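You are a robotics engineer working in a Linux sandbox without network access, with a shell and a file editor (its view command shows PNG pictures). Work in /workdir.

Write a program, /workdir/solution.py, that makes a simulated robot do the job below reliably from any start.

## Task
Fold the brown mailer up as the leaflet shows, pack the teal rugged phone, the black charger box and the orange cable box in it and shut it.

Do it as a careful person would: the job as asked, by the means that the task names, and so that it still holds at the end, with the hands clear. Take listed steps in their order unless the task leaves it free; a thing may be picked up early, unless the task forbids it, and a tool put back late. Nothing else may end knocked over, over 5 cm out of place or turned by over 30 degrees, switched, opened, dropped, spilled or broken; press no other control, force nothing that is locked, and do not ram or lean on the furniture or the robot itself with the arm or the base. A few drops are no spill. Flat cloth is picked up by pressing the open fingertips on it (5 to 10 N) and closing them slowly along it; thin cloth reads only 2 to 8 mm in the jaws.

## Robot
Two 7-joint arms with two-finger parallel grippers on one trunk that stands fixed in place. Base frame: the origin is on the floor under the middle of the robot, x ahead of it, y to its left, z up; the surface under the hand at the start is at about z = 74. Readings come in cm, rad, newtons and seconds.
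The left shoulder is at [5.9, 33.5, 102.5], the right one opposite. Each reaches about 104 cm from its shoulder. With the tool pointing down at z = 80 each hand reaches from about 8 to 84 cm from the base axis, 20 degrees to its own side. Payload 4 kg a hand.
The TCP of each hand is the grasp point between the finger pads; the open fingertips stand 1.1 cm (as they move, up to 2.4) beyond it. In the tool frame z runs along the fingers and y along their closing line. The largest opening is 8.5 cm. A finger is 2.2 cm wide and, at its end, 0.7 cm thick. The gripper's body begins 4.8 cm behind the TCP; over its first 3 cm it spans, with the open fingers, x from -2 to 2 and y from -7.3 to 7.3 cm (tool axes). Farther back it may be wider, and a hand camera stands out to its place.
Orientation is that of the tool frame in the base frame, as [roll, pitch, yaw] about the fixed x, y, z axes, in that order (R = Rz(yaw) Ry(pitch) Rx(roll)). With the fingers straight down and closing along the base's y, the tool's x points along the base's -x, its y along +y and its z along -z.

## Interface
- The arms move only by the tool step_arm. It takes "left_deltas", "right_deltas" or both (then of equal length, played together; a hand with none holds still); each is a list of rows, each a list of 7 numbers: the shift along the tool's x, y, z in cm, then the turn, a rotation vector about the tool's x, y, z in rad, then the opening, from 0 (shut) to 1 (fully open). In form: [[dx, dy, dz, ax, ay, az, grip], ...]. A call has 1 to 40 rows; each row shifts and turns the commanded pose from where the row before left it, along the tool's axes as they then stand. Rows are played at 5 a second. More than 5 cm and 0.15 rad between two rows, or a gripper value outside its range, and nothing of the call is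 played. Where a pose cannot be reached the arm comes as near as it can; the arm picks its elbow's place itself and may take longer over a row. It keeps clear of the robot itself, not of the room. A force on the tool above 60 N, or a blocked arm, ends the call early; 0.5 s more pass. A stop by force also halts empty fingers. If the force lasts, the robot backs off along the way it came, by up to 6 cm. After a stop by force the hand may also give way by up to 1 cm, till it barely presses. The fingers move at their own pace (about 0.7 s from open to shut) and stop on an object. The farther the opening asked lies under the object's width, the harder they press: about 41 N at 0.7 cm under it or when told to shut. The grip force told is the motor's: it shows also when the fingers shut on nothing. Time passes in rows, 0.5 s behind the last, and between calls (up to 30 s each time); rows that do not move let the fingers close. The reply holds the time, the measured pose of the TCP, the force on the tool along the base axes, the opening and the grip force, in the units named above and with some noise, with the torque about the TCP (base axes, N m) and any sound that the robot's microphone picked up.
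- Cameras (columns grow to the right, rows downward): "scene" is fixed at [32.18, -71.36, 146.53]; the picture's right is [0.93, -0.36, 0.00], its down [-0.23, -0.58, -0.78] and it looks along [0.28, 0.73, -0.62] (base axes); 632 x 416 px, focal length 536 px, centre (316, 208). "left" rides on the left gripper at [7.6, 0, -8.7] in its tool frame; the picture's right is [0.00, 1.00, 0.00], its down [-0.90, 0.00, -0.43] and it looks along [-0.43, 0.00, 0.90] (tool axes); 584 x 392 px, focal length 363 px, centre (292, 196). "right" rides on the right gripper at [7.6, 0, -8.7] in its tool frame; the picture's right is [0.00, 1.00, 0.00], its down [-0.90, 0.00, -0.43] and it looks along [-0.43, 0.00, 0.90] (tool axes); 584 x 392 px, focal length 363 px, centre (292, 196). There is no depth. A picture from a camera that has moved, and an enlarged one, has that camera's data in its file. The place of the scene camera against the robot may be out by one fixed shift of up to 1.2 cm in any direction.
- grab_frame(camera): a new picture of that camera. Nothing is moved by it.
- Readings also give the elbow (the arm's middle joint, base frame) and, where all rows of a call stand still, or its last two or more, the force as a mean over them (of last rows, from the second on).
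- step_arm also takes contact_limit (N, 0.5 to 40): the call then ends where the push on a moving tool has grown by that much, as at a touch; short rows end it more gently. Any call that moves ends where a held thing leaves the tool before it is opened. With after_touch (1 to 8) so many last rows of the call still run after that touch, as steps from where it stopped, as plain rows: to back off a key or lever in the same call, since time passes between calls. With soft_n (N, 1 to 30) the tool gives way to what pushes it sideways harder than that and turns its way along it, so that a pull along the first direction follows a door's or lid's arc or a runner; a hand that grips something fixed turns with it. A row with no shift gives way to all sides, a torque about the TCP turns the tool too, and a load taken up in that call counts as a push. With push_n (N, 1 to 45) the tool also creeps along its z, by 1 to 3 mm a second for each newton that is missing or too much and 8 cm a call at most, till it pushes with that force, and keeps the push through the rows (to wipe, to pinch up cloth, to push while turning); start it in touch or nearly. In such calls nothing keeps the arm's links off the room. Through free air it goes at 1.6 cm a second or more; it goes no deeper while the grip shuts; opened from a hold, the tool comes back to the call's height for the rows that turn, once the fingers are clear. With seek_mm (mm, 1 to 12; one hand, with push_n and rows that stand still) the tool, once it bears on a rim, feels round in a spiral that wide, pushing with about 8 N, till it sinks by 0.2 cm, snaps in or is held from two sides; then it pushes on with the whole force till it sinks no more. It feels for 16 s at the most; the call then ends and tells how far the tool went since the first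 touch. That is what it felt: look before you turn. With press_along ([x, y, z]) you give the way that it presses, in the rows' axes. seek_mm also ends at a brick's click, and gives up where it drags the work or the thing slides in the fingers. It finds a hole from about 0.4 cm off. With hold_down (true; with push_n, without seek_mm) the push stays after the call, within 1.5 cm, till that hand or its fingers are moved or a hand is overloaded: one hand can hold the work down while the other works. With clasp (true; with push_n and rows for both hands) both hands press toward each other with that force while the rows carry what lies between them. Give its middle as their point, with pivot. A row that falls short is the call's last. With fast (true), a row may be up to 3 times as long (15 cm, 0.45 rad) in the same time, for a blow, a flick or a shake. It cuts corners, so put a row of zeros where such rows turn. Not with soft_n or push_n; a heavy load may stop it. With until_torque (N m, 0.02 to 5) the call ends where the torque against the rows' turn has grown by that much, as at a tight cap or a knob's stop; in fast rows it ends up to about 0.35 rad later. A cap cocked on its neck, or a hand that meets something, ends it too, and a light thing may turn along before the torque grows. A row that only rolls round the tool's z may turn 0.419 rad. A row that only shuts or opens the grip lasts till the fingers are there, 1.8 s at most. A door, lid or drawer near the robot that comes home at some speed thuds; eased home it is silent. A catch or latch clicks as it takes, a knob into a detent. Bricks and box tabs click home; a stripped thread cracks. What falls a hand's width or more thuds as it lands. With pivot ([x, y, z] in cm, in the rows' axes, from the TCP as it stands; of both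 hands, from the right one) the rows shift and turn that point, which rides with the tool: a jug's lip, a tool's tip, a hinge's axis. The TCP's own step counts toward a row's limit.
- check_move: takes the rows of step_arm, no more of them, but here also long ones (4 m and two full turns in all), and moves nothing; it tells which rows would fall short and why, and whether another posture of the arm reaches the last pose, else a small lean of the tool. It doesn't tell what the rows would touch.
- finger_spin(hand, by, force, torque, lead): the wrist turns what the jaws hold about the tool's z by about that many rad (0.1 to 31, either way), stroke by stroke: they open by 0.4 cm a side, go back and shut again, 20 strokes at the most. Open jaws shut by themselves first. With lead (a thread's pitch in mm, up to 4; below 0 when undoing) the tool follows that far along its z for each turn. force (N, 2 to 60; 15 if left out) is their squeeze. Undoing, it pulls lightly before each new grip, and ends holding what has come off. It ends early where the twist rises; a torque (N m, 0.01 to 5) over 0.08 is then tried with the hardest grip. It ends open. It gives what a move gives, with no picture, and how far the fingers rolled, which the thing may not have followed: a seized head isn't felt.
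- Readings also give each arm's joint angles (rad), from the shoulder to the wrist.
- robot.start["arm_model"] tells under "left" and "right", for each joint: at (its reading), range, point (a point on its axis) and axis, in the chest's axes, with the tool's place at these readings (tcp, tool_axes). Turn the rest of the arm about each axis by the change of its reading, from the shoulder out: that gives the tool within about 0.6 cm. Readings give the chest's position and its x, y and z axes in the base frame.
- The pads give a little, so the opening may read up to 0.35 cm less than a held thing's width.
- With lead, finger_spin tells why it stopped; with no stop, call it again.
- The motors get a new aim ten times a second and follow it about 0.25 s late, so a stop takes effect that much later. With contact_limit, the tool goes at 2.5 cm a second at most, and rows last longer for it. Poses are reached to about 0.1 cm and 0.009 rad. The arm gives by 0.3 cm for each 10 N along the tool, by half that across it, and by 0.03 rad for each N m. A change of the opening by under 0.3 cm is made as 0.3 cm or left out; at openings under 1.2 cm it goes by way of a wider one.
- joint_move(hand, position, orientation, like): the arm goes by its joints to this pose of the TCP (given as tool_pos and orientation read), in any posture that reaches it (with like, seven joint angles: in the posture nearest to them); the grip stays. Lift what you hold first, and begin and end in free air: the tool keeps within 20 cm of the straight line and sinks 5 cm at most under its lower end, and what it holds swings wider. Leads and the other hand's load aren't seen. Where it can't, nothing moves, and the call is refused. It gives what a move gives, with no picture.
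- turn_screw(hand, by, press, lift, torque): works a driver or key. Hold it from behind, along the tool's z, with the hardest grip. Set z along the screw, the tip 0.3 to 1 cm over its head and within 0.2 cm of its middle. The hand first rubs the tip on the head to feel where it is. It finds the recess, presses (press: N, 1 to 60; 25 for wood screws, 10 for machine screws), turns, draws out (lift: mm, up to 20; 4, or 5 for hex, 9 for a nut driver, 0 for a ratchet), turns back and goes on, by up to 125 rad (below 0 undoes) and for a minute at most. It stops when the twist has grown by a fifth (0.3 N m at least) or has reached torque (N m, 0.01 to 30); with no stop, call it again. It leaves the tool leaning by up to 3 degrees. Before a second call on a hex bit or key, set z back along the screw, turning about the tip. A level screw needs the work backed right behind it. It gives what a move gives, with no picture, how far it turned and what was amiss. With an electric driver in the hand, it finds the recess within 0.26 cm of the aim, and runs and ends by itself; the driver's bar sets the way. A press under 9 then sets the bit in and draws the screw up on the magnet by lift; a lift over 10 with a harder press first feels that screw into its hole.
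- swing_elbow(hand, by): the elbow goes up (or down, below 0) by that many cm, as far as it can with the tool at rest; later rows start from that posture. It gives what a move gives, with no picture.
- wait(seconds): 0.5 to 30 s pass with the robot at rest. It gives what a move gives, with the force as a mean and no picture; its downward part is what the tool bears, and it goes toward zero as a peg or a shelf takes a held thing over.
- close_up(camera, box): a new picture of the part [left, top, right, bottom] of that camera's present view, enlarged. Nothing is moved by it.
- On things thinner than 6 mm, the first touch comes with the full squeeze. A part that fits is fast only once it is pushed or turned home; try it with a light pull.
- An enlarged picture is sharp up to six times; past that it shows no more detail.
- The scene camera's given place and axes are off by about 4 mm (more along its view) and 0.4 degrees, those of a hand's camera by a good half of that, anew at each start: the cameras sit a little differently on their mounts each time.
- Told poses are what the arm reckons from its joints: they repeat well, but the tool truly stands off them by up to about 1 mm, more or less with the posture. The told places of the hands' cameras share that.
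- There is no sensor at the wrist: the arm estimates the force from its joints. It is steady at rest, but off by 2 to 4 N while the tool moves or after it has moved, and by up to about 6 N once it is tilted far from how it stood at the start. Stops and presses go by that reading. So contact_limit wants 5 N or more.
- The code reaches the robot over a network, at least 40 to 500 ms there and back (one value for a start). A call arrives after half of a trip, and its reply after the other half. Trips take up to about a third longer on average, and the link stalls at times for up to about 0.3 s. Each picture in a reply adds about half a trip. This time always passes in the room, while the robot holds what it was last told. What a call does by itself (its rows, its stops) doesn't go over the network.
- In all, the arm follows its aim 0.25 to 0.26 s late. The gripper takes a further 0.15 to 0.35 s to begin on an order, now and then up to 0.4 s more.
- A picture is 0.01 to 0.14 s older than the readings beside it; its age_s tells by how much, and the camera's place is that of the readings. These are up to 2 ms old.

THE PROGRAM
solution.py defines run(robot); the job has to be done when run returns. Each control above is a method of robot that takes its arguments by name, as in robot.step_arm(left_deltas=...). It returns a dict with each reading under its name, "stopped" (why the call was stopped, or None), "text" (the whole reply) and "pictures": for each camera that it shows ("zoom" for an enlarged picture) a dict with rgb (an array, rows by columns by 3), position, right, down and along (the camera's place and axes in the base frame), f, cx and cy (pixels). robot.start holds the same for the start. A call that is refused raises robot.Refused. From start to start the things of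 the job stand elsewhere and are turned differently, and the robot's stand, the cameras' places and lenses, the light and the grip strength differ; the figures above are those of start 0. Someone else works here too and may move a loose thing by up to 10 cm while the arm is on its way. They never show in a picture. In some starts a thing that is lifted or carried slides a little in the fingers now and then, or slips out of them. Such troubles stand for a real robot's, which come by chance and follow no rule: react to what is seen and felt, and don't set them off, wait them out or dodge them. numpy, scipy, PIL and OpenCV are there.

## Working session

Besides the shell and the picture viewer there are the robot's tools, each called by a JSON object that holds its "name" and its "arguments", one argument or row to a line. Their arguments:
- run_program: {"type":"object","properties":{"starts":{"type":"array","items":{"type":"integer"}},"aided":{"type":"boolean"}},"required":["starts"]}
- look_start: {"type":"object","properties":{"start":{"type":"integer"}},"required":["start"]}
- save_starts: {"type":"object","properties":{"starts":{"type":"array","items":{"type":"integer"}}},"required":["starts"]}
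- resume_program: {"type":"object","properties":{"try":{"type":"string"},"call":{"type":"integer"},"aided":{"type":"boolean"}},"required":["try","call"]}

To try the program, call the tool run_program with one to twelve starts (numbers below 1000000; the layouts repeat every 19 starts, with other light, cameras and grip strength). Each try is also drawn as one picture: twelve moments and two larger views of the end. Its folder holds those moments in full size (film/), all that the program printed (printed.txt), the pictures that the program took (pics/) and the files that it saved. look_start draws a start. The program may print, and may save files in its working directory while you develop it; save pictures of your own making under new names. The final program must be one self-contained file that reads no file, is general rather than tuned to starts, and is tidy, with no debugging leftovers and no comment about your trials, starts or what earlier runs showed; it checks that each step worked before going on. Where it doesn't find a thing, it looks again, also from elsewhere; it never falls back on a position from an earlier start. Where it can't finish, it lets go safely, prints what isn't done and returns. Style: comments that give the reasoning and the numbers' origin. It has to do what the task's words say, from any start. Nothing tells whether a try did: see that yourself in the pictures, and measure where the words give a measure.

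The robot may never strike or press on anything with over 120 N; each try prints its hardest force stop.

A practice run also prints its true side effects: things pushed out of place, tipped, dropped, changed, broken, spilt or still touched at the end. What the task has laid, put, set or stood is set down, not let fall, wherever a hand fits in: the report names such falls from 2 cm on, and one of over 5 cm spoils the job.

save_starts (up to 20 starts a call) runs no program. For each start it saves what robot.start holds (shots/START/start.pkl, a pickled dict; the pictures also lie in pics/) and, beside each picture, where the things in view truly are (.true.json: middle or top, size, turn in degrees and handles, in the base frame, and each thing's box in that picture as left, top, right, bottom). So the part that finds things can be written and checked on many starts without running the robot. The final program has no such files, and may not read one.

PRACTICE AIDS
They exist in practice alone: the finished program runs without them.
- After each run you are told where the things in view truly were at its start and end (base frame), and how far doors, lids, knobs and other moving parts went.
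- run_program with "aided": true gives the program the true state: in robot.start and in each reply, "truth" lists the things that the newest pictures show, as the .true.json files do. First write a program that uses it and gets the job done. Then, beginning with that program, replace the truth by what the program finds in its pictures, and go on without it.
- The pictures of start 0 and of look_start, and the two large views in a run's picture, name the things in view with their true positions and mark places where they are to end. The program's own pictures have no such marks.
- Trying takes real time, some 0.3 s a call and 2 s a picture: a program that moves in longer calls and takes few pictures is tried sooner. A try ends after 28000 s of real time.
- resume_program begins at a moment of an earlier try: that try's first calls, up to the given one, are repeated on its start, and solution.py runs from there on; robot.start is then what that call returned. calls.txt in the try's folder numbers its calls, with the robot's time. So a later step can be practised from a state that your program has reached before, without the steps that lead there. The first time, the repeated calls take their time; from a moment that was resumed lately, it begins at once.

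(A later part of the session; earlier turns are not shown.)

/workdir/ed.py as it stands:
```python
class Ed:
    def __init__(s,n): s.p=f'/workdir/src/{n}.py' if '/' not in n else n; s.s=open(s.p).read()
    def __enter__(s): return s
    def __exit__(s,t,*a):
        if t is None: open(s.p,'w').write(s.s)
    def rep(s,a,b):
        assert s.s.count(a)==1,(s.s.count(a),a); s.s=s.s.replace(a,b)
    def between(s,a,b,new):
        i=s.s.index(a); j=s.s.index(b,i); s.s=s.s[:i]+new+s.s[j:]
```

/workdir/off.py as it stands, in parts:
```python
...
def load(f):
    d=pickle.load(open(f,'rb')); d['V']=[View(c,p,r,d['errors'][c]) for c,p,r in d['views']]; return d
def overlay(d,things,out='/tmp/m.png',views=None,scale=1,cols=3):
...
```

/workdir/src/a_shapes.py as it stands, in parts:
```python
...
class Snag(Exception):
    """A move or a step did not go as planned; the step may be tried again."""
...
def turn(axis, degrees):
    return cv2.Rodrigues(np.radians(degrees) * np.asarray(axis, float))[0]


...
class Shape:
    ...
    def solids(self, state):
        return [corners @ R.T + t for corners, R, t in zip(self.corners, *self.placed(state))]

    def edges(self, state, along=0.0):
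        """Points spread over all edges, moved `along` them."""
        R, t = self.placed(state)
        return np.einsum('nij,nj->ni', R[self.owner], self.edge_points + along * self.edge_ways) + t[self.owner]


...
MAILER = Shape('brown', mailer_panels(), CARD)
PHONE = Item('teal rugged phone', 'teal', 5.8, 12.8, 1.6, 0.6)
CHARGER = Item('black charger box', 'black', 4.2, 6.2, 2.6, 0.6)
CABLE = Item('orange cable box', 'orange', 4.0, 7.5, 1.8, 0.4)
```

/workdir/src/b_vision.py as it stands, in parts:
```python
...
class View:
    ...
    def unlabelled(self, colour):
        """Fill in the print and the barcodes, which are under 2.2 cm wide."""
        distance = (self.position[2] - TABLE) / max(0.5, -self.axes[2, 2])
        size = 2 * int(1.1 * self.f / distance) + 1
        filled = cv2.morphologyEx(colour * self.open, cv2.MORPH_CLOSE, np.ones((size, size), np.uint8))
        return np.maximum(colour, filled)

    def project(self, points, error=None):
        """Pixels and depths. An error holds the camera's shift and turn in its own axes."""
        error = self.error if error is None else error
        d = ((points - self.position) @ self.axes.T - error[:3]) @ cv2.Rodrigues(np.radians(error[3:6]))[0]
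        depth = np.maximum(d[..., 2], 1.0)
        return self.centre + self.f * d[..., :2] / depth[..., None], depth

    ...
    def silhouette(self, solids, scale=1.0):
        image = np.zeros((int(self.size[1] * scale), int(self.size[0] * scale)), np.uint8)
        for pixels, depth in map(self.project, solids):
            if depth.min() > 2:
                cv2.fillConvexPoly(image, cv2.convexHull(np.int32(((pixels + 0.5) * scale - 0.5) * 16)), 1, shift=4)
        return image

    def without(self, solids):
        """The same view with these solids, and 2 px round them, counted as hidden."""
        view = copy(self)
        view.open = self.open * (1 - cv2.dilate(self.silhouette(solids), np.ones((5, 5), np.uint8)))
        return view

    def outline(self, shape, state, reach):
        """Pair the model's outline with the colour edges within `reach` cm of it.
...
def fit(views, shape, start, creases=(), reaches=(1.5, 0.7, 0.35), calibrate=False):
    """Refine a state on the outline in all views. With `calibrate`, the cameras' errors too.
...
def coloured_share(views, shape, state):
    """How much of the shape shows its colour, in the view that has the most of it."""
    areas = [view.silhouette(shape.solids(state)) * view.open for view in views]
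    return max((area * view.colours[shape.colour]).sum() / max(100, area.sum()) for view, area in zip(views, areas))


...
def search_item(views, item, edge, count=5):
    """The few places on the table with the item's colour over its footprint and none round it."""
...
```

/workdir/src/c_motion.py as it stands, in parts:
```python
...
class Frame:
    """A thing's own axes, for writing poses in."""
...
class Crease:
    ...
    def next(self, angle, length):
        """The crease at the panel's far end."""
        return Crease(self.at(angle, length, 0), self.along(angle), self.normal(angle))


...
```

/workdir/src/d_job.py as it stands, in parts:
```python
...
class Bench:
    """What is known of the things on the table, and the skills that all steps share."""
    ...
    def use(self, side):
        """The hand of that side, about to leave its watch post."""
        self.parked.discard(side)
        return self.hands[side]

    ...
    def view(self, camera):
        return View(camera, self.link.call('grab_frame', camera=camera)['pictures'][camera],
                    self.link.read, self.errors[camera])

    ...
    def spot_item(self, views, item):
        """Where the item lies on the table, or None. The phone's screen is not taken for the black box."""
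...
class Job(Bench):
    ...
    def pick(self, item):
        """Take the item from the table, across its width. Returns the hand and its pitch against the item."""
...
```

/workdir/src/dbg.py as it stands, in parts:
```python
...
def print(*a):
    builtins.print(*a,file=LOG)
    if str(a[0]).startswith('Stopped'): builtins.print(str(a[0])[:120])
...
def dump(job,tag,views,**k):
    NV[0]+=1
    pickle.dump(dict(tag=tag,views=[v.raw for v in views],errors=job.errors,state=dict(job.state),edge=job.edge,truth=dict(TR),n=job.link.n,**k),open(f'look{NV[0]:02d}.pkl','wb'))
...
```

View /tmp/m.png

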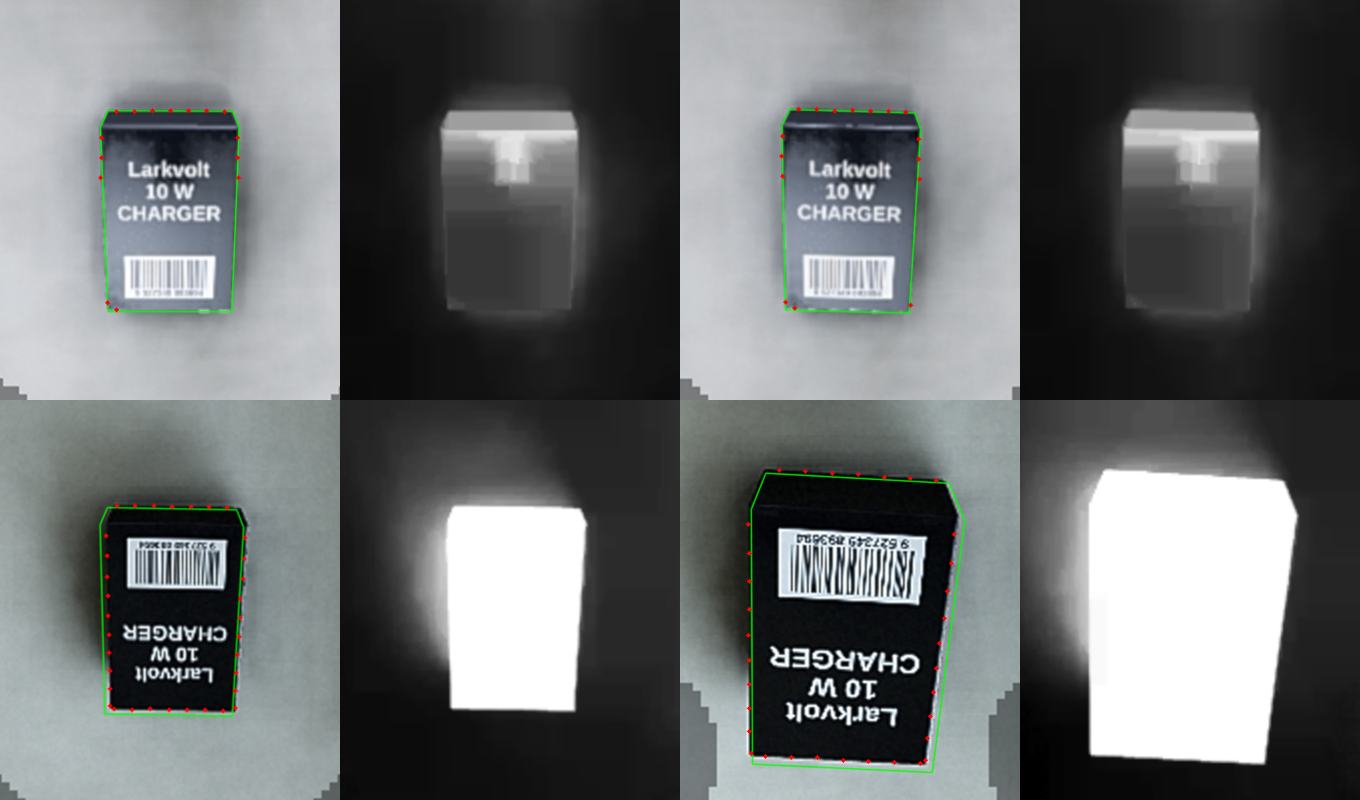

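```bash
cd /workdir && for s in 36 37 48; do grep -B7 -A3 "was stopped" runs/049_start$s/log.txt | cut -c1-150; echo; done; python3 - <<'E'
import pickle,glob,numpy as np
for f in sorted(glob.glob('runs/04[479]_start*/look02.pkl')):
    d=pickle.load(open(f,'rb')); print(f.split('/')[1],d['tag'],[round(e[6],2) for e in d['errors'].values()],end=' | ')
E
```

```text
#19 t52 look (42.4 -5.6 -86) q0.98
   . 20 t60 mv<lift_edge L[ -3.  -10.5   9.3] F[-3.  1.  1.] w5.08 R[2.1 3.1 0.6] F[-3.  3. 40.] w0.00 
   . 21 t62 mv<lift_edge L[ -2.9 -10.2   0.9] F[-0. -1.  0.] w5.08 R[2.1 3.1 0.6] F[-3.  3. 40.] w0.00 
   . 22 t64 mv<lower L[ -3.1 -10.2   0.3] F[-0. -1.  2.] w5.08 R[2.1 3.1 0.6] F[-3.  3. 40.] w0.00 stopped in r
   . 23 t65 mv<lift_edge L[-3.  -9.3  0.3] F[ -4. -20.   4.] w5.39 R[2.1 3.1 0.6] F[-3.  4. 40.] w0.00 
   . 24 t66 mv<lift_edge L[-3.  -9.1  0.3] F[-1.  2.  2.] w5.08 R[2.2 3.1 0.7] F[-1. -0.  2.] w0.00 stopped in r
   NOTE 24 ['stopped in row 2 (right hand): the force on the tool passed its limit at 60 N (the readings are from after the stop); the commande']
folding up the front wall: the left hand was stopped: stopped in row 2 (right hand): the force on the tool passed its limit at 60 N (the readings are 
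   . 25 t68 mv<grip L[-3.1 -9.3  0.4] F[-1. -0.  0.] w6.12 R[2.2 3.2 0.7] F[-0. -1.  4.] w0.00 
   . 26 t70 mv<clear_hands L[-3.  -9.9  7.4] F[ 0.  1. -1.] w6.12 R[2.2 3.2 0.7] F[-0. -1.  4.] w0.00 
   . 27 t72 mv<clear_hands L[-11.   -9.8  21.9] F[-0. -1. -1.] w6.12 R[2.2 3.2 0.7] F[-1. -1.  4.] w0.00 

#35 t75 look (40.1 5.7 -86) q0.97
   . 36 t83 mv<lift_edge L[-2.1  3.   0.6] F[-2.  1. 40.] w0.00 R[  3.  -10.3   9.3] F[-1. -1.  0.] w5.13 
   . 37 t84 mv<lift_edge L[-2.1  3.   0.6] F[-1.  1. 40.] w0.00 R[  3.  -10.3   0.9] F[-1. -1.  1.] w5.13 
   . 38 t85 mv<lower L[-2.1  3.   0.6] F[-2.  1. 41.] w0.00 R[  3.  -10.3   0.3] F[ 1. -0.  2.] w5.13 stopped in r
   . 39 t87 mv<lift_edge L[-2.1  3.   0.6] F[-2.  2. 40.] w0.00 R[ 3.  -9.4  0.2] F[  3. -19.   8.] w5.40 
   . 40 t88 mv<lift_edge L[-2.1  3.1  0.7] F[-1. -1.  4.] w0.00 R[ 3.1 -9.1  0.2] F[1. 1. 4.] w5.13 stopped in r
   NOTE 40 ['stopped in row 2 (left hand): the force on the tool passed its limit at 60 N (the readings are from after the stop); the commanded']
folding up the front wall: the right hand was stopped: stopped in row 2 (left hand): the force on the tool passed its limit at 60 N (the readings are 
   . 41 t89 mv<grip L[-2.1  3.1  0.7] F[-1. -0.  3.] w0.00 R[ 3.  -9.2  0.4] F[-0. -0.  0.] w6.12 
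   . 42 t91 mv<clear_hands L[-2.1  3.1  0.7] F[-1. -0.  3.] w0.00 R[ 3.  -9.9  7.4] F[-1. -1.  2.] w6.12 
   . 43 t92 mv<clear_hands L[-2.2  3.1  0.7] F[-1. -0.  4.] w0.00 R[ 11.1 -10.   21.8] F[-2.  1.  0.] w6.12 

#67 t160 look (47.1 8.7 268) q0.97
   . 68 t169 mv<lift_edge L[-2.   3.   0.6] F[-1.  6. 39.] w0.00 R[  3.  -10.4   9.3] F[-2. -2.  0.] w5.08 
   . 69 t170 mv<lift_edge L[-2.   3.   0.6] F[-1.  6. 39.] w0.00 R[  3.  -10.2   0.9] F[-1. -3. -1.] w5.08 
   . 70 t173 mv<lower L[-2.   3.   0.6] F[-1.  6. 39.] w0.00 R[  3.  -10.2   0.4] F[-1. -3.  1.] w5.11 stopped in r
   . 71 t175 mv<lift_edge L[-2.   3.   0.6] F[-1.  7. 38.] w0.00 R[ 3.  -9.4  0.3] F[  3. -22.   5.] w5.62 
   . 72 t176 mv<lift_edge L[-2.2  3.1  0.7] F[-2. -0.  6.] w0.00 R[ 3.1 -9.3  0.3] F[-1. -2.  2.] w5.11 stopped in r
   NOTE 72 ['stopped in row 2 (left hand): the force on the tool passed its limit at 60 N (the readings are from after the stop); the commanded']
folding up the front wall: the right hand was stopped: stopped in row 2 (left hand): the force on the tool passed its limit at 60 N (the readings are 
   . 73 t178 mv<grip L[-2.1  3.2  0.7] F[-2. -0.  5.] w0.00 R[ 3.  -9.3  0.4] F[-1. -2. -0.] w6.12 
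   . 74 t180 mv<clear_hands L[-2.1  3.2  0.7] F[-2. -0.  5.] w0.00 R[  3.  -10.    7.4] F[-1. -2. -2.] w6.12 
   . 75 t182 mv<clear_hands L[-2.1  3.2  0.7] F[-2.  0.  5.] w0.00 R[ 11.  -10.   22.1] F[-1. -2.  2.] w6.12 

044_start0 survey [np.float64(0.04), np.float64(0.02), np.float64(0.02)] | 044_start12 survey [np.float64(-0.05), np.float64(0.03), np.float64(-0.0)] | 044_start13 survey [np.float64(0.04), np.float64(0.11), np.float64(-0.03)] | 044_start15 survey [np.float64(0.01), np.float64(0.04), np.float64(0.07)] | 044_start17 survey [np.float64(-0.04), np.float64(0.01), np.float64(0.02)] | 044_start18 item [np.float64(0.03), np.float64(0.07), np.float64(0.06)] | 044_start2 item [np.float64(0.03), np.float64(0.1), np.float64(-0.0)] | 044_start3 survey [np.float64(0.01), np.float64(0.03), np.float64(0.01)] | 044_start4 survey [np.float64(-0.03), np.float64(0.04), np.float64(0.05)] | 044_start5 survey [np.float64(-0.02), np.float64(0.02), np.float64(-0.01)] | 044_start6 survey [np.float64(-0.01), np.float64(0.03), np.float64(0.03)] | 044_start9 survey [np.float64(0.03), np.float64(0.05), np.float64(0.02)] | 047_start19 survey [np.float64(0.04), np.float64(0.04), np.float64(0.07)] | 047_start20 survey [np.float64(0.07), np.float64(0.06), np.float64(0.04)] | 047_start23 survey [np.float64(0.02), np.float64(0.09), np.float64(0.08)] | 047_start24 survey [np.float64(-0.01), np.float64(0.04), np.float64(-0.1)] | 047_start25 survey [np.float64(-0.02), np.float64(-0.0), np.float64(0.08)] | 047_start26 survey [np.float64(-0.0), np.float64(0.04), np.float64(0.04)] | 047_start27 survey [np.float64(0.04), np.float64(0.02), np.float64(0.01)] | 047_start29 survey [np.float64(0.07), np.float64(0.11), np.float64(-0.02)] | 047_start30 survey [np.float64(0.02), np.float64(0.02), np.float64(0.06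)] | 047_start31 survey [np.float64(-0.0), np.float64(0.03), np.float64(0.0)] | 047_start33 survey [np.float64(-0.01), np.float64(0.06), np.float64(0.07)] | 047_start35 survey [np.float64(0.0), np.float64(0.02), np.float64(-0.01)] | 049_start21 survey [np.float64(-0.0), np.float64(0.04), np.float64(0.01)] | 049_start22 survey [np.float64(0.09), np.float64(0.05), np.float64(0.06)] | 049_start28 item [np.float64(0.05), np.float64(0.0), np.float64(0.08)] | 049_start32 survey [np.float64(0.0), np.float64(0.07), np.float64(0.01)] | 049_start34 survey [np.float64(-0.03), np.float64(0.03), np.float64(0.02)] | 049_start36 survey [np.float64(-0.01), np.float64(0.07), np.float64(0.06)] | 049_start37 survey [np.float64(0.04), np.float64(0.08), np.float64(0.08)] | 049_start41 survey [np.float64(0.06), np.float64(0.08), np.float64(0.09)] | 049_start42 survey [np.float64(-0.01), np.float64(0.04), np.float64(0.1)] | 049_start47 item [np.float64(-0.01), np.float64(-0.01), np.float64(0.08)] | 049_start48 survey [np.float64(0.03), np.float64(0.04), np.float64(0.11)] | 049_start51 survey [np.float64(-0.0), np.float64(0.08), np.float64(0.06)] | 
```

{"name": "save_starts", "arguments": {
  "starts": [500,501,502,503,504,505,506,507,508,509,510,511,512,513,514,515,516,517,518,519]
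}}

```text
shots/500: start.pkl, pics/000_scene.true.json, pics/000_right.true.json, pics/000_left.true.json
shots/501: start.pkl, pics/000_scene.true.json, pics/000_right.true.json, pics/000_left.true.json
shots/502: start.pkl, pics/000_scene.true.json, pics/000_right.true.json, pics/000_left.true.json
shots/503: start.pkl, pics/000_scene.true.json, pics/000_right.true.json, pics/000_left.true.json
shots/504: start.pkl, pics/000_scene.true.json, pics/000_right.true.json, pics/000_left.true.json
shots/505: start.pkl, pics/000_scene.true.json, pics/000_right.true.json, pics/000_left.true.json
shots/506: start.pkl, pics/000_scene.true.json, pics/000_right.true.json, pics/000_left.true.json
shots/507: start.pkl, pics/000_scene.true.json, pics/000_right.true.json, pics/000_left.true.json
shots/508: start.pkl, pics/000_scene.true.json, pics/000_right.true.json, pics/000_left.true.json
shots/509: start.pkl, pics/000_scene.true.json, pics/000_right.true.json, pics/000_left.true.json
shots/510: start.pkl, pics/000_scene.true.json, pics/000_right.true.json, pics/000_left.true.json
shots/511: start.pkl, pics/000_scene.true.json, pics/000_right.true.json, pics/000_left.true.json
shots/512: start.pkl, pics/000_scene.true.json, pics/000_right.true.json, pics/000_left.true.json
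shots/513: start.pkl, pics/000_scene.true.json, pics/000_right.true.json, pics/000_left.true.json
shots/514: start.pkl, pics/000_scene.true.json, pics/000_right.true.json, pics/000_left.true.json
shots/515: start.pkl, pics/000_scene.true.json, pics/000_right.true.json, pics/000_left.true.json
shots/516: start.pkl, pics/000_scene.true.json, pics/000_right.true.json, pics/000_left.true.json
shots/517: start.pkl, pics/000_scene.true.json, pics/000_right.true.json, pics/000_left.true.json
shots/518: start.pkl, pics/000_scene.true.json, pics/000_right.true.json, pics/000_left.true.json
shots/519: start.pkl, pics/000_scene.true.json, pics/000_right.true.json, pics/000_left.true.json
```

```bash
cd /workdir && python3 - <<'E'
import glob,re
for f in sorted(glob.glob('runs/04[79]_start*/log.txt')):
    L=[l for l in open(f)]
    end=next(i for i,l in enumerate(L) if 'fold_front_wall' in l and 'lift_edge' not in l)
    o=''
    for i,l in enumerate(L[:end]):
        if 'mv<lower' in l and 'lift_edge' in L[i-1]:
            def g(l):
                m=re.findall(r'([LR])\[([^]]*)\] F\[([^]]*)\] w([\d.]+)',l); 
                w=[x for x in m if float(x[3])>1][0]; h=[x for x in m if float(x[3])<1][0]
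                return [list(map(float,x.split())) for x in (w[1],w[2],h[2])]
            a,b,c=g(l),g(L[i+1]),g(L[i+2])
            o+=f" | z{a[0][2]} brace {a[2][1]:.0f} press Y{b[1][1]:.0f} Z{b[1][2]:.0f} -> "+('STOP' if 'stopped' in L[i+2] else f"{c[1][1]:.0f}")
    print(f.split('/')[1],o)
E
grep "^X" runs/048*/log.txt | cut -c1-200
```

```text
047_start19  | z0.4 brace 2 press Y-16 Z4 -> -16
047_start20  | z0.3 brace 4 press Y-18 Z5 -> -15
047_start23  | z0.3 brace 5 press Y-18 Z5 -> STOP | z0.3 brace 5 press Y-20 Z6 -> -16
047_start24  | z0.3 brace 2 press Y-17 Z4 -> -16
047_start25  | z0.3 brace 3 press Y-18 Z4 -> -16
047_start26  | z0.3 brace 3 press Y-17 Z6 -> -18
047_start27  | z0.3 brace 4 press Y-17 Z6 -> -16
047_start29  | z0.3 brace 4 press Y-16 Z4 -> STOP | z0.3 brace 3 press Y-17 Z4 -> STOP | z0.4 brace 3 press Y-19 Z3 -> -15
047_start30  | z0.3 brace 3 press Y-19 Z7 -> -17
047_start31  | z0.4 brace 3 press Y-21 Z5 -> -16
047_start33  | z0.3 brace 3 press Y-18 Z5 -> -16
047_start35  | z0.4 brace 1 press Y-19 Z6 -> -16
049_start21  | z0.3 brace 3 press Y-22 Z6 -> -17
049_start22  | z0.3 brace 3 press Y-20 Z5 -> -16
049_start28  | z0.3 brace 6 press Y-16 Z5 -> -15
049_start32  | z0.3 brace 4 press Y-21 Z5 -> -17
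049_start34  | z0.4 brace 5 press Y-20 Z6 -> -17
049_start36  | z0.3 brace 3 press Y-20 Z4 -> STOP | z0.3 brace 4 press Y-19 Z3 -> -17
049_start37  | z0.3 brace 1 press Y-19 Z8 -> STOP | z0.3 brace 3 press Y-18 Z6 -> -17
049_start41  | z0.3 brace -0 press Y-19 Z8 -> -16
049_start42  | z0.3 brace 4 press Y-17 Z6 -> -15
049_start47  | z0.4 brace 1 press Y-15 Z6 -> -12
049_start48  | z0.4 brace 6 press Y-22 Z5 -> STOP | z0.4 brace 4 press Y-21 Z5 -> -18
049_start51  | z0.3 brace 1 press Y-21 Z4 -> -18
X base ok[-17.  -1.] ok[-16.  -1.] ok[-16.  -1.] ok[-18.  -2.] ok[-17.  -2.] 46.9 front=0
X slow ok[-16.  -1.] ok[-16.  -2.] ok[-16.  -2.] ok[-17.  -2.] ok[-17.  -4.] 46.3 front=0
X y0 ok[-17.  -2.] ok[-16.  -4.] ok[-17.  -2.] ok[-18.  -2.] ok[-18.  -2.] 45.6 front=0
X corner ok[-16.  -1.] ok[-17.   0.] ok[-17.  -3.] ok[-20.  -1.] ok[-18.  -1.] 45.1 front=0
X upright ok[-18.  -2.] ok[-18.  -2.] ok[-18.  -1.] ok[-19.  -1.] ok[-19.  -2.] 44.4 front=0
X ov1 ok[-13.  -4.] ok[-11.  -2.] ok[-14.  -3.] ok[-12.  -2.] ok[-13.  -3.] 43.6 front=0
```

```bash
cd /workdir && cat > /tmp/h2.py <<'E'
exec(open('/workdir/off.py').read())
from multiprocessing import Pool
IT={i.name:i for i in(PHONE,CHARGER,CABLE)}
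def one(f):
    d=pickle.load(open(f,'rb'))
    if d['tag']!='hover': return
    d=load(f); it=IT[d['item']]; V=[d['V'][0].without(MAILER.solids(d['state']))]; base=V[0].contrasts[it.colour]; out=[]
    for k,zero in ((1,0),(1,1),(1.5,1),(2,1)):
        V[0].contrasts={**V[0].contrasts,it.colour:base*k}
        if zero: V[0].error=V[0].error*([1]*6+[0])
        st,q=fit(V,it,d['start'],reaches=(2.5,1.5,.7,.35))
        # a start displaced by 4..6 cm, as if it had been moved
        rs=np.random.RandomState(1); bad=[]
        for a in (0,90,180,270,45):
            w=Frame(st).R@turn(Z,a)@X*rs.uniform(3.5,5.5); s0={**st,'x':st['x']+w[0],'y':st['y']+w[1]}
            s1,q1=fit(V,it,s0,reaches=(2.5,1.5,.7,.35))
            if np.hypot(s1['x']-st['x'],s1['y']-st['y'])>1.5 and np.hypot(s1['x']-s0['x'],s1['y']-s0['y'])<2.5: bad.append(q1)
        out.append((q,max(bad+[0])))
    return it.colour,f,out
R=[r for r in Pool(8).map(one,sorted(glob.glob('/workdir/runs/04[479]_start*/look*.pkl'))) if r]
for c in('teal','orange','black'):
    A=np.array([r[2] for r in R if r[0]==c]); print(c,len(A))
    for k in range(4): print('  ',k,np.sort(A[:,k,0])[:9],' wrong:',np.sort(A[:,k,1])[::-1][:6])
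E
nproc; time OMP_NUM_THREADS=1 python3 /tmp/h2.py
```

```text
2
teal 75
   0 [0.22 0.6  0.78 0.78 0.78 0.8  0.8  0.8  0.83]  wrong: [0.97 0.96 0.84 0.83 0.79 0.79]
   1 [0.23 0.63 0.9  0.92 0.92 0.92 0.92 0.92 0.92]  wrong: [1.   0.99 0.84 0.81 0.8  0.8 ]
   2 [0.25 0.63 0.9  0.92 0.92 0.92 0.92 0.92 0.92]  wrong: [1.   0.99 0.84 0.81 0.8  0.8 ]
   3 [0.25 0.63 0.9  0.9  0.92 0.92 0.92 0.92 0.92]  wrong: [1.   0.99 0.84 0.81 0.8  0.8 ]
orange 70
   0 [0.97 1.   1.   1.   1.   1.   1.   1.   1.  ]  wrong: [0.5 0.5 0.5 0.5 0.5 0.5]
   1 [0.97 1.   1.   1.   1.   1.   1.   1.   1.  ]  wrong: [0.5 0.5 0.5 0.5 0.5 0.5]
   2 [1. 1. 1. 1. 1. 1. 1. 1. 1.]  wrong: [0.53 0.53 0.53 0.53 0.5  0.5 ]
   3 [1. 1. 1. 1. 1. 1. 1. 1. 1.]  wrong: [0.58 0.53 0.53 0.53 0.53 0.5 ]
black 91
   0 [0.   0.41 0.44 0.47 0.47 0.47 0.5  0.5  0.5 ]  wrong: [0.47 0.44 0.43 0.41 0.41 0.38]
   1 [0.   0.41 0.44 0.47 0.47 0.47 0.62 0.68 0.71]  wrong: [0.47 0.47 0.43 0.41 0.41 0.41]
   2 [0.   0.53 0.56 0.62 0.62 0.62 0.65 0.74 0.76]  wrong: [0.53 0.5  0.47 0.47 0.44 0.43]
   3 [0.   0.68 0.68 0.71 0.71 0.74 0.74 0.76 0.79]  wrong: [0.56 0.53 0.51 0.5  0.5  0.5 ]
real	0m42.675s
user	1m19.622s
sys	0m1.899s
```

```bash
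cd /workdir && python3 - <<'E'
from ed import Ed
with Ed('b_vision') as e:
    e.rep("self.unlabelled(2 * np.log(1.3","self.unlabelled(4 * np.log(1.3")
    e.rep("* depth / view.f + error[6])","* depth / view.f + error[6] * (shape is MAILER))")
    e.rep("# blur may move a colour edge outward or inward.","# blur may move the card's edge outward or inward.")
with Ed('a_shapes') as e:
    e.rep('''def ramp(value''','''def apart(a, b):
    """The distance between two things' places on the table."""
    return np.hypot(a['x'] - b['x'], a['y'] - b['y'])


def ramp(value''')
with Ed('d_job') as e:
    e.rep("still = np.hypot(before['x'] - self.state['x'], before['y'] - self.state['y']) < 1.2","still = apart(before, self.state) < 1.2")
    e.rep("np.linalg.norm(Frame(start).origin - Frame(self.items[PHONE]).origin) > 4]","apart(start, self.items[PHONE]) > 4]")
    e.between("        if agreed < 0.55 or np.linalg.norm(Frame(found)","    def pick(self, item):",'''        # The phone's long sides would agree even if it had been moved along them, so its ends must too.
        if agreed > (0.85 if item is PHONE else 0.6) and apart(found, state) < leeway:
            return found
        # If a new search has led back to a doubted place, it is this picture that is at fault, as with glare.
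        if item in self.doubted and apart(self.doubted[item], state) < 1.2:
            return state
        self.doubted[item] = state
        raise Snag(f'the {item.name} is not seen where it was')

''')
    e.rep("""        self.lifted = set()""","""        self.doubted = {}     # the places where a close look did not confirm them
        self.lifted = set()""")
E
cat > /tmp/h3.py <<'E'
exec(open('/workdir/off.py').read())
from multiprocessing import Pool
def one(f):
    d=pickle.load(open(f,'rb'))
    if d['tag']!='item': return
    d=load(f); views=[v.without(MAILER.solids(d['state'])) for v in d['V']]; o=f.split('/')[-2]+f' {len(views)}v'; ph=None
    for item in(PHONE,CHARGER,CABLE):
        starts=search_item(views,item,d['edge'][0])
        if item is CHARGER and ph: starts=[s for s in starts if apart(s,ph)>4]
        found=[fit(views,item,{**s,'yaw':s['yaw']+k}) for s in starts for k in(0,60,120)]
        found=[(q,coloured_share(views,item,s),s) for s,q in found]; q,c,s=max(found,key=lambda r:r[0]*(r[1]>.25))
        if item is PHONE: ph=s
        oth=max([r for r in found if apart(r[2],s)>5],key=lambda r:r[0]*(r[1]>.25),default=(0,0,s))
        o+=f" | {item.colour[0]} {q:.2f} c{c:.2f} ({oth[0]:.2f} c{oth[1]:.2f})"
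    return o
for r in Pool(2).map(one,sorted(glob.glob('/workdir/runs/04[479]_start*/look01.pkl'))):
    if r: print(r)
E
time OMP_NUM_THREADS=1 python3 /tmp/h3.py
```

```text
044_start0 5v | t 0.94 c0.63 (0.34 c0.28) | b 0.91 c0.95 (0.50 c0.79) | o 0.99 c0.90 (0.51 c0.61)
044_start12 5v | t 0.73 c0.60 (0.28 c0.35) | b 0.90 c0.86 (0.55 c0.98) | o 1.00 c0.91 (0.76 c0.60)
044_start13 5v | t 0.78 c0.52 (0.33 c0.35) | b 0.99 c0.94 (0.55 c0.68) | o 0.91 c0.90 (0.39 c0.98)
044_start15 5v | t 0.88 c0.66 (0.38 c0.34) | b 0.91 c0.92 (0.42 c0.54) | o 0.85 c0.71 (0.57 c0.46)
044_start17 5v | t 0.68 c0.76 (0.39 c0.42) | b 0.87 c0.91 (0.30 c1.00) | o 0.93 c0.95 (0.58 c0.36)
044_start18 5v | t 0.94 c0.86 (0.30 c0.30) | b 0.62 c0.86 (0.50 c0.88) | o 0.83 c0.90 (0.50 c0.49)
044_start2 5v | t 0.91 c0.57 (0.34 c0.64) | b 0.61 c0.92 (0.50 c0.97) | o 0.91 c0.90 (0.53 c0.47)
044_start3 5v | t 0.65 c0.82 (0.22 c0.29) | b 1.00 c0.92 (0.42 c0.53) | o 0.99 c0.92 (0.51 c0.38)
044_start4 5v | t 0.78 c0.55 (0.06 c0.28) | b 0.57 c0.86 (0.54 c0.96) | o 0.76 c0.96 (0.44 c0.59)
044_start5 5v | t 0.89 c0.53 (0.27 c0.42) | b 0.84 c0.97 (0.49 c0.58) | o 0.99 c0.97 (0.53 c0.62)
044_start6 5v | t 0.74 c0.64 (0.24 c0.43) | b 0.90 c0.95 (0.47 c0.97) | o 1.00 c0.89 (0.53 c0.32)
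044_start9 5v | t 0.88 c0.63 (0.18 c0.50) | b 1.00 c0.95 (0.50 c1.00) | o 0.88 c0.92 (0.50 c0.79)
047_start19 5v | t 0.96 c0.62 (0.36 c0.30) | b 1.00 c0.94 (0.50 c0.93) | o 0.97 c0.90 (0.53 c0.54)
047_start20 5v | t 0.87 c0.69 (0.27 c0.31) | b 0.92 c0.91 (0.36 c0.51) | o 0.84 c0.92 (0.47 c0.60)
047_start23 5v | t 0.81 c0.57 (0.31 c0.54) | b 0.92 c0.93 (0.32 c0.64) | o 0.61 c0.94 (0.53 c0.60)
047_start24 5v | t 0.81 c0.51 (0.30 c0.40) | b 0.87 c0.93 (0.51 c0.63) | o 0.99 c0.87 (0.50 c0.33)
047_start25 5v | t 0.70 c0.57 (0.31 c0.36) | b 0.70 c0.99 (0.69 c0.98) | o 0.99 c0.92 (0.51 c0.68)
047_start26 5v | t 0.81 c0.59 (0.22 c0.29) | b 0.61 c0.95 (0.43 c0.98) | o 0.99 c0.89 (0.56 c0.61)
047_start27 5v | t 0.73 c0.52 (0.25 c0.30) | b 0.76 c0.85 (0.50 c0.65) | o 0.89 c0.91 (0.53 c0.69)
047_start29 5v | t 0.80 c0.51 (0.42 c0.52) | b 1.00 c0.88 (0.48 c0.34) | o 0.95 c0.90 (0.53 c0.59)
047_start30 5v | t 0.86 c0.57 (0.39 c0.42) | b 0.66 c0.97 (0.59 c0.46) | o 0.82 c0.93 (0.51 c0.64)
047_start31 5v | t 0.82 c0.57 (0.32 c0.37) | b 0.97 c0.90 (0.59 c0.51) | o 1.00 c0.91 (0.54 c0.63)
047_start33 5v | t 0.82 c0.64 (0.35 c0.59) | b 0.87 c0.95 (0.47 c0.99) | o 0.98 c0.96 (0.53 c0.77)
047_start35 5v | t 0.72 c0.53 (0.20 c0.26) | b 0.82 c0.92 (0.43 c0.99) | o 0.99 c0.86 (0.50 c0.60)
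049_start21 5v | t 0.88 c0.47 (0.12 c0.17) | b 0.86 c0.93 (0.51 c0.40) | o 0.98 c0.91 (0.53 c0.25)
049_start22 5v | t 0.76 c0.73 (0.29 c0.29) | b 1.00 c0.90 (0.44 c0.97) | o 0.97 c0.93 (0.41 c0.94)
049_start28 5v | t 0.74 c0.65 (0.29 c0.31) | b 0.59 c0.95 (0.50 c0.98) | o 0.85 c0.92 (0.53 c0.32)
049_start32 5v | t 0.73 c0.57 (0.30 c0.32) | b 0.85 c0.88 (0.55 c0.98) | o 0.89 c0.85 (0.36 c0.39)
049_start34 5v | t 0.92 c0.70 (0.42 c0.27) | b 0.93 c0.92 (0.63 c0.94) | o 0.89 c0.89 (0.46 c0.47)
049_start36 5v | t 0.82 c0.92 (0.58 c0.43) | b 0.98 c0.91 (0.43 c0.99) | o 0.89 c0.93 (0.53 c0.51)
049_start37 5v | t 0.84 c0.83 (0.33 c0.36) | b 0.93 c0.94 (0.50 c0.53) | o 0.82 c0.90 (0.30 c0.54)
049_start41 5v | t 0.72 c0.72 (0.28 c0.34) | b 0.99 c0.93 (0.58 c0.98) | o 0.99 c0.93 (0.35 c0.31)
049_start42 5v | t 0.74 c0.65 (0.37 c0.68) | b 0.83 c0.96 (0.42 c1.00) | o 0.81 c0.97 (0.39 c0.61)
049_start47 5v | t 0.80 c0.68 (0.19 c0.29) | b 0.56 c0.95 (0.45 c0.88) | o 0.89 c0.93 (0.44 c0.86)
049_start48 5v | t 0.84 c0.60 (0.41 c0.33) | b 1.00 c0.95 (0.32 c0.95) | o 0.89 c0.95 (0.49 c0.82)
049_start51 5v | t 0.78 c0.55 (0.29 c0.30) | b 1.00 c0.93 (0.33 c0.96) | o 0.88 c0.91 (0.50 c0.46)
real	0m38.976s
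user	1m9.456s
sys	0m0.483s
```

```bash
cd /workdir && cat > /tmp/h4.py <<'E'
exec(open('/workdir/off.py').read())
rows=[]
for run,item in (('047_start25',CHARGER),('049_start47',CHARGER),('049_start34',CHARGER),('044_start12',CABLE),('047_start23',CABLE),('044_start3',PHONE)):
    d=load(f'/workdir/runs/{run}/look01.pkl'); views=[v.without(MAILER.solids(d['state'])) for v in d['V']]
    ph=Bench.spot_item(type('o',(),dict(edge=d['edge'],items={}))(),views,PHONE)
    starts=[s for s in search_item(views,item,d['edge'][0]) if item is not CHARGER or apart(s,ph)>4]
    found=[fit(views,item,{**s,'yaw':s['yaw']+k}) for s in starts for k in(0,60,120)]
    found=[(q,coloured_share(views,item,s),s) for s,q in found]; a=max(found,key=lambda r:r[0]*(r[1]>.25)); b=max([r for r in found if apart(r[2],a[2])>5],key=lambda r:r[0]*(r[1]>.25))
    row=[]
    for q,c,s in(a,b):
        im=overlay(d,[(item,s)],out=None,scale=2,cols=1); per=[]
        for i,v in enumerate(views):
            p,dep=v.project(Frame(s).origin); n=v.outline(item,s,.35)[3]; per.append(f"{v.camera[0]}{n}:{fit([v],item,s,reaches=(.7,.35))[1]:.2f}" if n else '-')
            w=int(2*15*v.f/dep)
            t=cv2.resize(cv2.getRectSubPix(im[832*i:832*(i+1)],(w,w),tuple(map(float,p*2))),(140,140)) if n else np.zeros((140,140,3),np.uint8); row.append(t)
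        print(run,item.colour,round(q,2),np.round([s['x'],s['y']]),*per)
    rows.append(np.hstack(row))
cv2.imwrite('/tmp/m.png',np.vstack(rows)[...,::-1])
E
python3 /tmp/h4.py
```

```text
047_start25 black 0.7 [ 47. -48.] s34:0.94 l36:0.59 - - r24:0.74
047_start25 black 0.69 [ 18. -43.] s14:0.29 - - - r22:0.41
049_start47 black 0.56 [ 48. -40.] s30:0.47 l24:0.24 - - r34:0.94
049_start47 black 0.45 [74. 35.] s34:0.68 - r10:0.00 l35:0.49 -
049_start34 black 0.93 [ 64. -30.] s34:0.91 l44:0.72 r9:0.26 - r34:1.00
049_start34 black 0.63 [79. 42.] - - - l37:0.64 -
044_start12 orange 1.0 [ 65. -31.] s37:1.00 l36:0.97 - - r37:1.00
044_start12 orange 0.76 [48. 59.] - - r49:0.75 - -
047_start23 orange 0.61 [ 62. -44.] s39:0.94 l48:0.74 - - r43:0.82
047_start23 orange 0.53 [51. 57.] - - r37:0.49 - -
044_start3 teal 0.65 [49. 30.] - l10:0.29 r60:0.47 l69:0.97 -
044_start3 teal 0.22 [44. 33.] - - r60:0.23 l60:0.37 -
```

View /tmp/m.png

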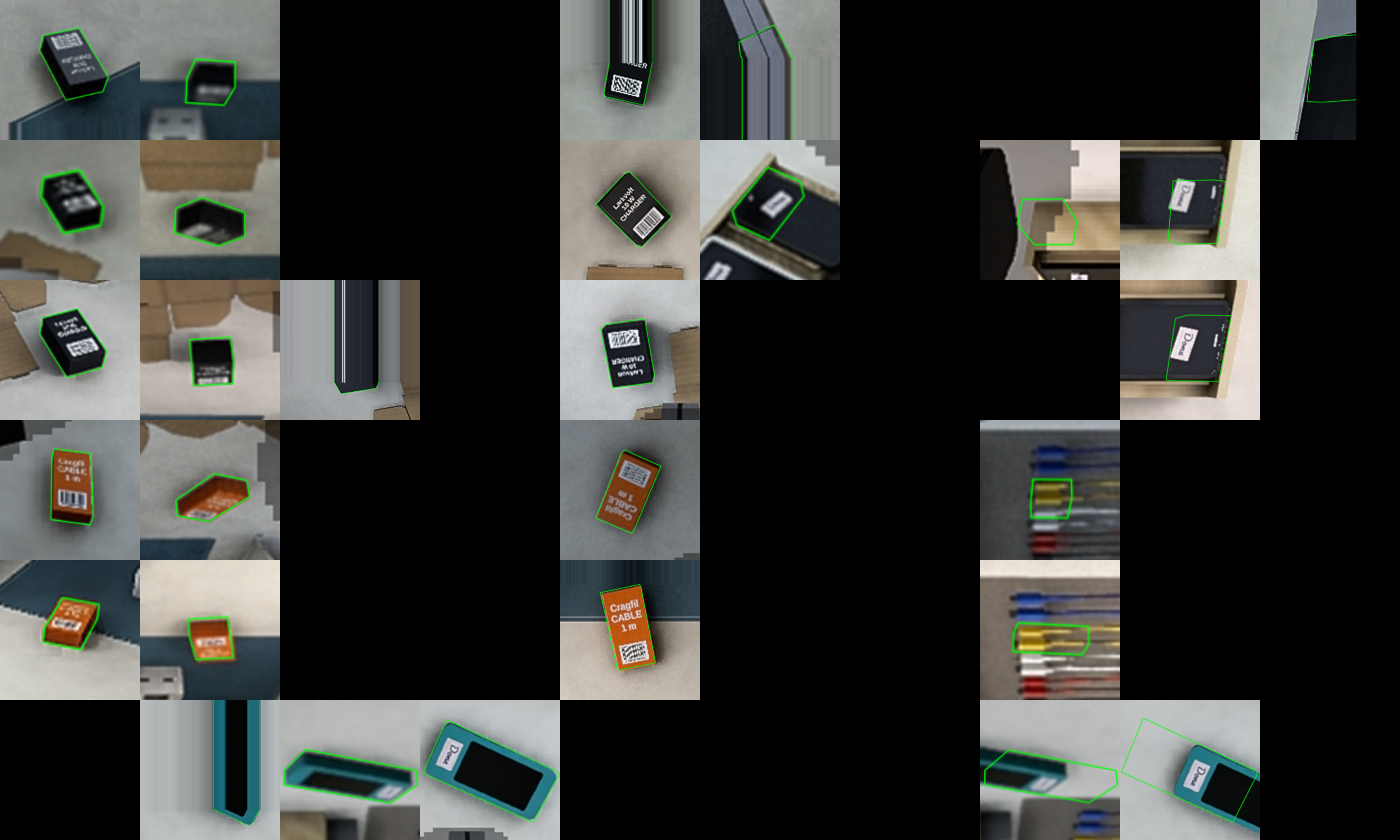

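```bash
cd /workdir && cat > /tmp/h5.py <<'E'
exec(open('/workdir/off.py').read())
from multiprocessing import Pool
import inspect
src=open('/workdir/src/b_vision.py').read()
def agree(views,item,s,tolf):
    a=n=0
    for v in views:
        idx,nr,found,k=v.outline(item,s,.35); px,dep=v.project(item.edges(s)[idx]); m=((px-found)*nr).sum(1)*dep/v.f
        a+=(abs(m)<tolf(dep)).sum(); n+=k
    return a/max(34,n),a
def one(f):
    d=pickle.load(open(f,'rb'))
    if d['tag']!='item': return []
    d=load(f); views=[v.without(MAILER.solids(d['state'])) for v in d['V']]; ph=None; out=[]
    first=f.endswith('01.pkl')
    for item in(PHONE,CHARGER,CABLE):
        if not first and item.name!=d['item']: continue
        starts=search_item(views,item,d['edge'][0],8)
        if item is CHARGER and ph: starts=[s for s in starts if apart(s,ph)>4]
        found=[fit(views,item,{**s,'yaw':s['yaw']+k}) for s in starts for k in(0,60,120)]
        F=[]
        for s,q in found:
            c=coloured_share(views,item,s)
            if c<.25: continue
            q2,a=agree(views,item,s,lambda d:.15+.004*d); q3=max(fit([v],item,s,reaches=(.7,.35))[1] for v in views)
            F.append(((q,q2,q3,(q+q3)/2,(q2+q3)/2,a,c),s))
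        t=max(F,key=lambda r:r[0][4])
        if item is PHONE: ph=t[1]
        oth=[r for r in F if apart(r[1],t[1])>5]
        out.append((f.split('/')[-2]+f[-6:-4],item.colour,t[0],np.max([r[0] for r in oth]+[[0]*7],0),t[1]))
    return out
R=sum(Pool(2).map(one,sorted(glob.glob('/workdir/runs/04[479]_start*/look*.pkl'))),[])
pickle.dump(R,open('/tmp/R.pkl','wb'))
for c in('teal','black','orange'):
    T=np.array([r[2] for r in R if r[1]==c]); Fa=np.array([r[3] for r in R if r[1]==c]); print(c,len(T))
    for k,n in enumerate('q q2 q3 q+q3 q2+q3 a c'.split()): print(f'  {n:6}',np.sort(T[:,k])[:6],np.sort(Fa[:,k])[::-1][:6])
print([(r[0],r[1],round(r[2][4],2)) for r in R if r[2][4]<.8])
E
time OMP_NUM_THREADS=1 python3 /tmp/h5.py
```

```text
teal 36
  q      [0.65 0.68 0.7  0.72 0.72 0.73] [0.58 0.42 0.42 0.41 0.39 0.39]
  q2     [0.82 0.83 0.84 0.85 0.86 0.86] [0.61 0.49 0.47 0.47 0.44 0.44]
  q3     [0.93 0.95 0.95 0.95 0.95 0.95] [0.78 0.71 0.65 0.6  0.59 0.56]
  q+q3   [0.81 0.81 0.82 0.84 0.85 0.86] [0.68 0.49 0.47 0.47 0.46 0.45]
  q2+q3  [0.89 0.9  0.91 0.91 0.92 0.93] [0.7  0.55 0.52 0.51 0.5  0.48]
  a      [ 84.  85. 110. 113. 114. 114.] [94. 91. 90. 86. 78. 77.]
  c      [0.47 0.51 0.51 0.52 0.52 0.53] [0.76 0.75 0.68 0.64 0.63 0.62]
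black 63
  q      [0.54 0.56 0.56 0.59 0.59 0.59] [0.78 0.69 0.69 0.64 0.64 0.63]
  q2     [0.67 0.74 0.74 0.74 0.76 0.76] [0.86 0.83 0.83 0.81 0.78 0.77]
  q3     [0.53 0.56 0.56 0.56 0.59 0.75] [0.91 0.83 0.78 0.76 0.76 0.76]
  q+q3   [0.56 0.67 0.74 0.75 0.75 0.75] [0.8  0.78 0.69 0.68 0.68 0.67]
  q2+q3  [0.63 0.74 0.75 0.75 0.75 0.79] [0.89 0.8  0.79 0.75 0.7  0.69]
  a      [32. 32. 32. 32. 41. 43.] [102.  83.  82.  81.  80.  79.]
  c      [0.83 0.85 0.86 0.88 0.88 0.89] [1. 1. 1. 1. 1. 1.]
orange 36
  q      [0.55 0.61 0.81 0.82 0.82 0.83] [0.76 0.59 0.58 0.57 0.56 0.54]
  q2     [0.83 0.85 0.88 0.88 0.88 0.89] [0.8  0.75 0.7  0.67 0.67 0.66]
  q3     [0.75 0.78 0.81 0.83 0.89 0.9 ] [0.78 0.75 0.72 0.68 0.67 0.58]
  q+q3   [0.78 0.78 0.8  0.82 0.83 0.85] [0.75 0.63 0.62 0.57 0.56 0.55]
  q2+q3  [0.81 0.82 0.85 0.85 0.92 0.92] [0.76 0.67 0.67 0.63 0.62 0.62]
  a      [55. 60. 63. 65. 72. 72.] [68. 57. 55. 51. 51. 51.]
  c      [0.71 0.85 0.86 0.87 0.89 0.89] [1.   0.98 0.98 0.98 0.98 0.98]
[('044_start1801', 'black', np.float64(0.79)), ('044_start401', 'black', np.float64(0.63)), ('049_start4827', 'black', np.float64(0.75)), ('049_start4831', 'black', np.float64(0.75)), ('049_start4836', 'black', np.float64(0.75)), ('049_start4841', 'black', np.float64(0.74))]
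real	2m17.453s
user	3m57.137s
sys	0m1.938s
```

```bash
cd /workdir && cat > /tmp/h6.py <<'E'
exec(open('/workdir/off.py').read())
from multiprocessing import Pool
def agree(views,item,s,tolf):
    a=n=0
    for v in views:
        idx,nr,found,k=v.outline(item,s,.35); px,dep=v.project(item.edges(s)[idx]); m=((px-found)*nr).sum(1)*dep/v.f
        a+=(abs(m)<tolf(dep)).sum(); n+=k
    return a/max(34,n),n
def ring(views,item,s):
    out=[]
    for v in views:
        sil=v.silhouette(item.solids(s))
        if not sil.any(): continue
        dist=cv2.distanceTransform(1-sil,cv2.DIST_L2,3)*v.project(Frame(s).origin)[1]/v.f; cm=(v.project(Frame(s).origin)[1]/v.f)**2
        r=((dist>.6)&(dist<2))*v.open; i=sil*v.open; c=v.colours[item.colour]
        out.append([(r*c).sum()*cm,r.sum()*cm,(i*c).sum()*cm,i.sum()*cm])
    o=np.sum(out,0); return o[0]/max(o[1],1),o[2]/max(o[3],1)
def one(f):
    d=pickle.load(open(f,'rb'))
    if d['tag']!='item': return []
    d=load(f); views=[v.without(MAILER.solids(d['state'])) for v in d['V']]; ph=None; out=[]
    first=f.endswith('01.pkl')
    for item in(PHONE,CHARGER,CABLE):
        if not first and item.name!=d['item']: continue
        starts=search_item(views,item,d['edge'][0],8)
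        found=[fit(views,item,{**s,'yaw':s['yaw']+k}) for s in starts for k in(0,60,120)]
        for s,q in found:
            c=coloured_share(views,item,s)
            if c<.25 or q<.3: continue
            out.append((f,item.colour,s,(q,*agree(views,item,s,lambda d:.15+.004*d),c,*ring(views,item,s))))
    return out
R=sum(Pool(2).map(one,sorted(glob.glob('/workdir/runs/04[479]_start*/look*.pkl'))),[])
pickle.dump(R,open('/tmp/R.pkl','wb'))
E
time OMP_NUM_THREADS=1 python3 /tmp/h6.py; cat > /tmp/h7.py <<'E'
import pickle,glob,json,re,numpy as np
import matplotlib; matplotlib.use('Agg'); import matplotlib.pyplot as plt
E
python3 /tmp/h7.py; python3 -c "
import pickle; L=pickle.load(open('/workdir/layouts.pkl','rb')); print(type(L), L[0] if not isinstance(L,dict) else list(L.items())[0])" | cut -c1-700
```

```text
<class 'list'> (48.4, 2.3, -109.0, 35.25, [(77.9, 25.4, 133.0), (59.0, -28.4, 136.0), (76.9, -34.6, 169.0)])
real	1m33.148s
user	2m40.643s
sys	0m1.465s
Traceback (most recent call last):
  File "/tmp/h7.py", line 2, in <module>
    import matplotlib; matplotlib.use('Agg'); import matplotlib.pyplot as plt
    ^^^^^^^^^^^^^^^^^
ModuleNotFoundError: No module named 'matplotlib'
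```

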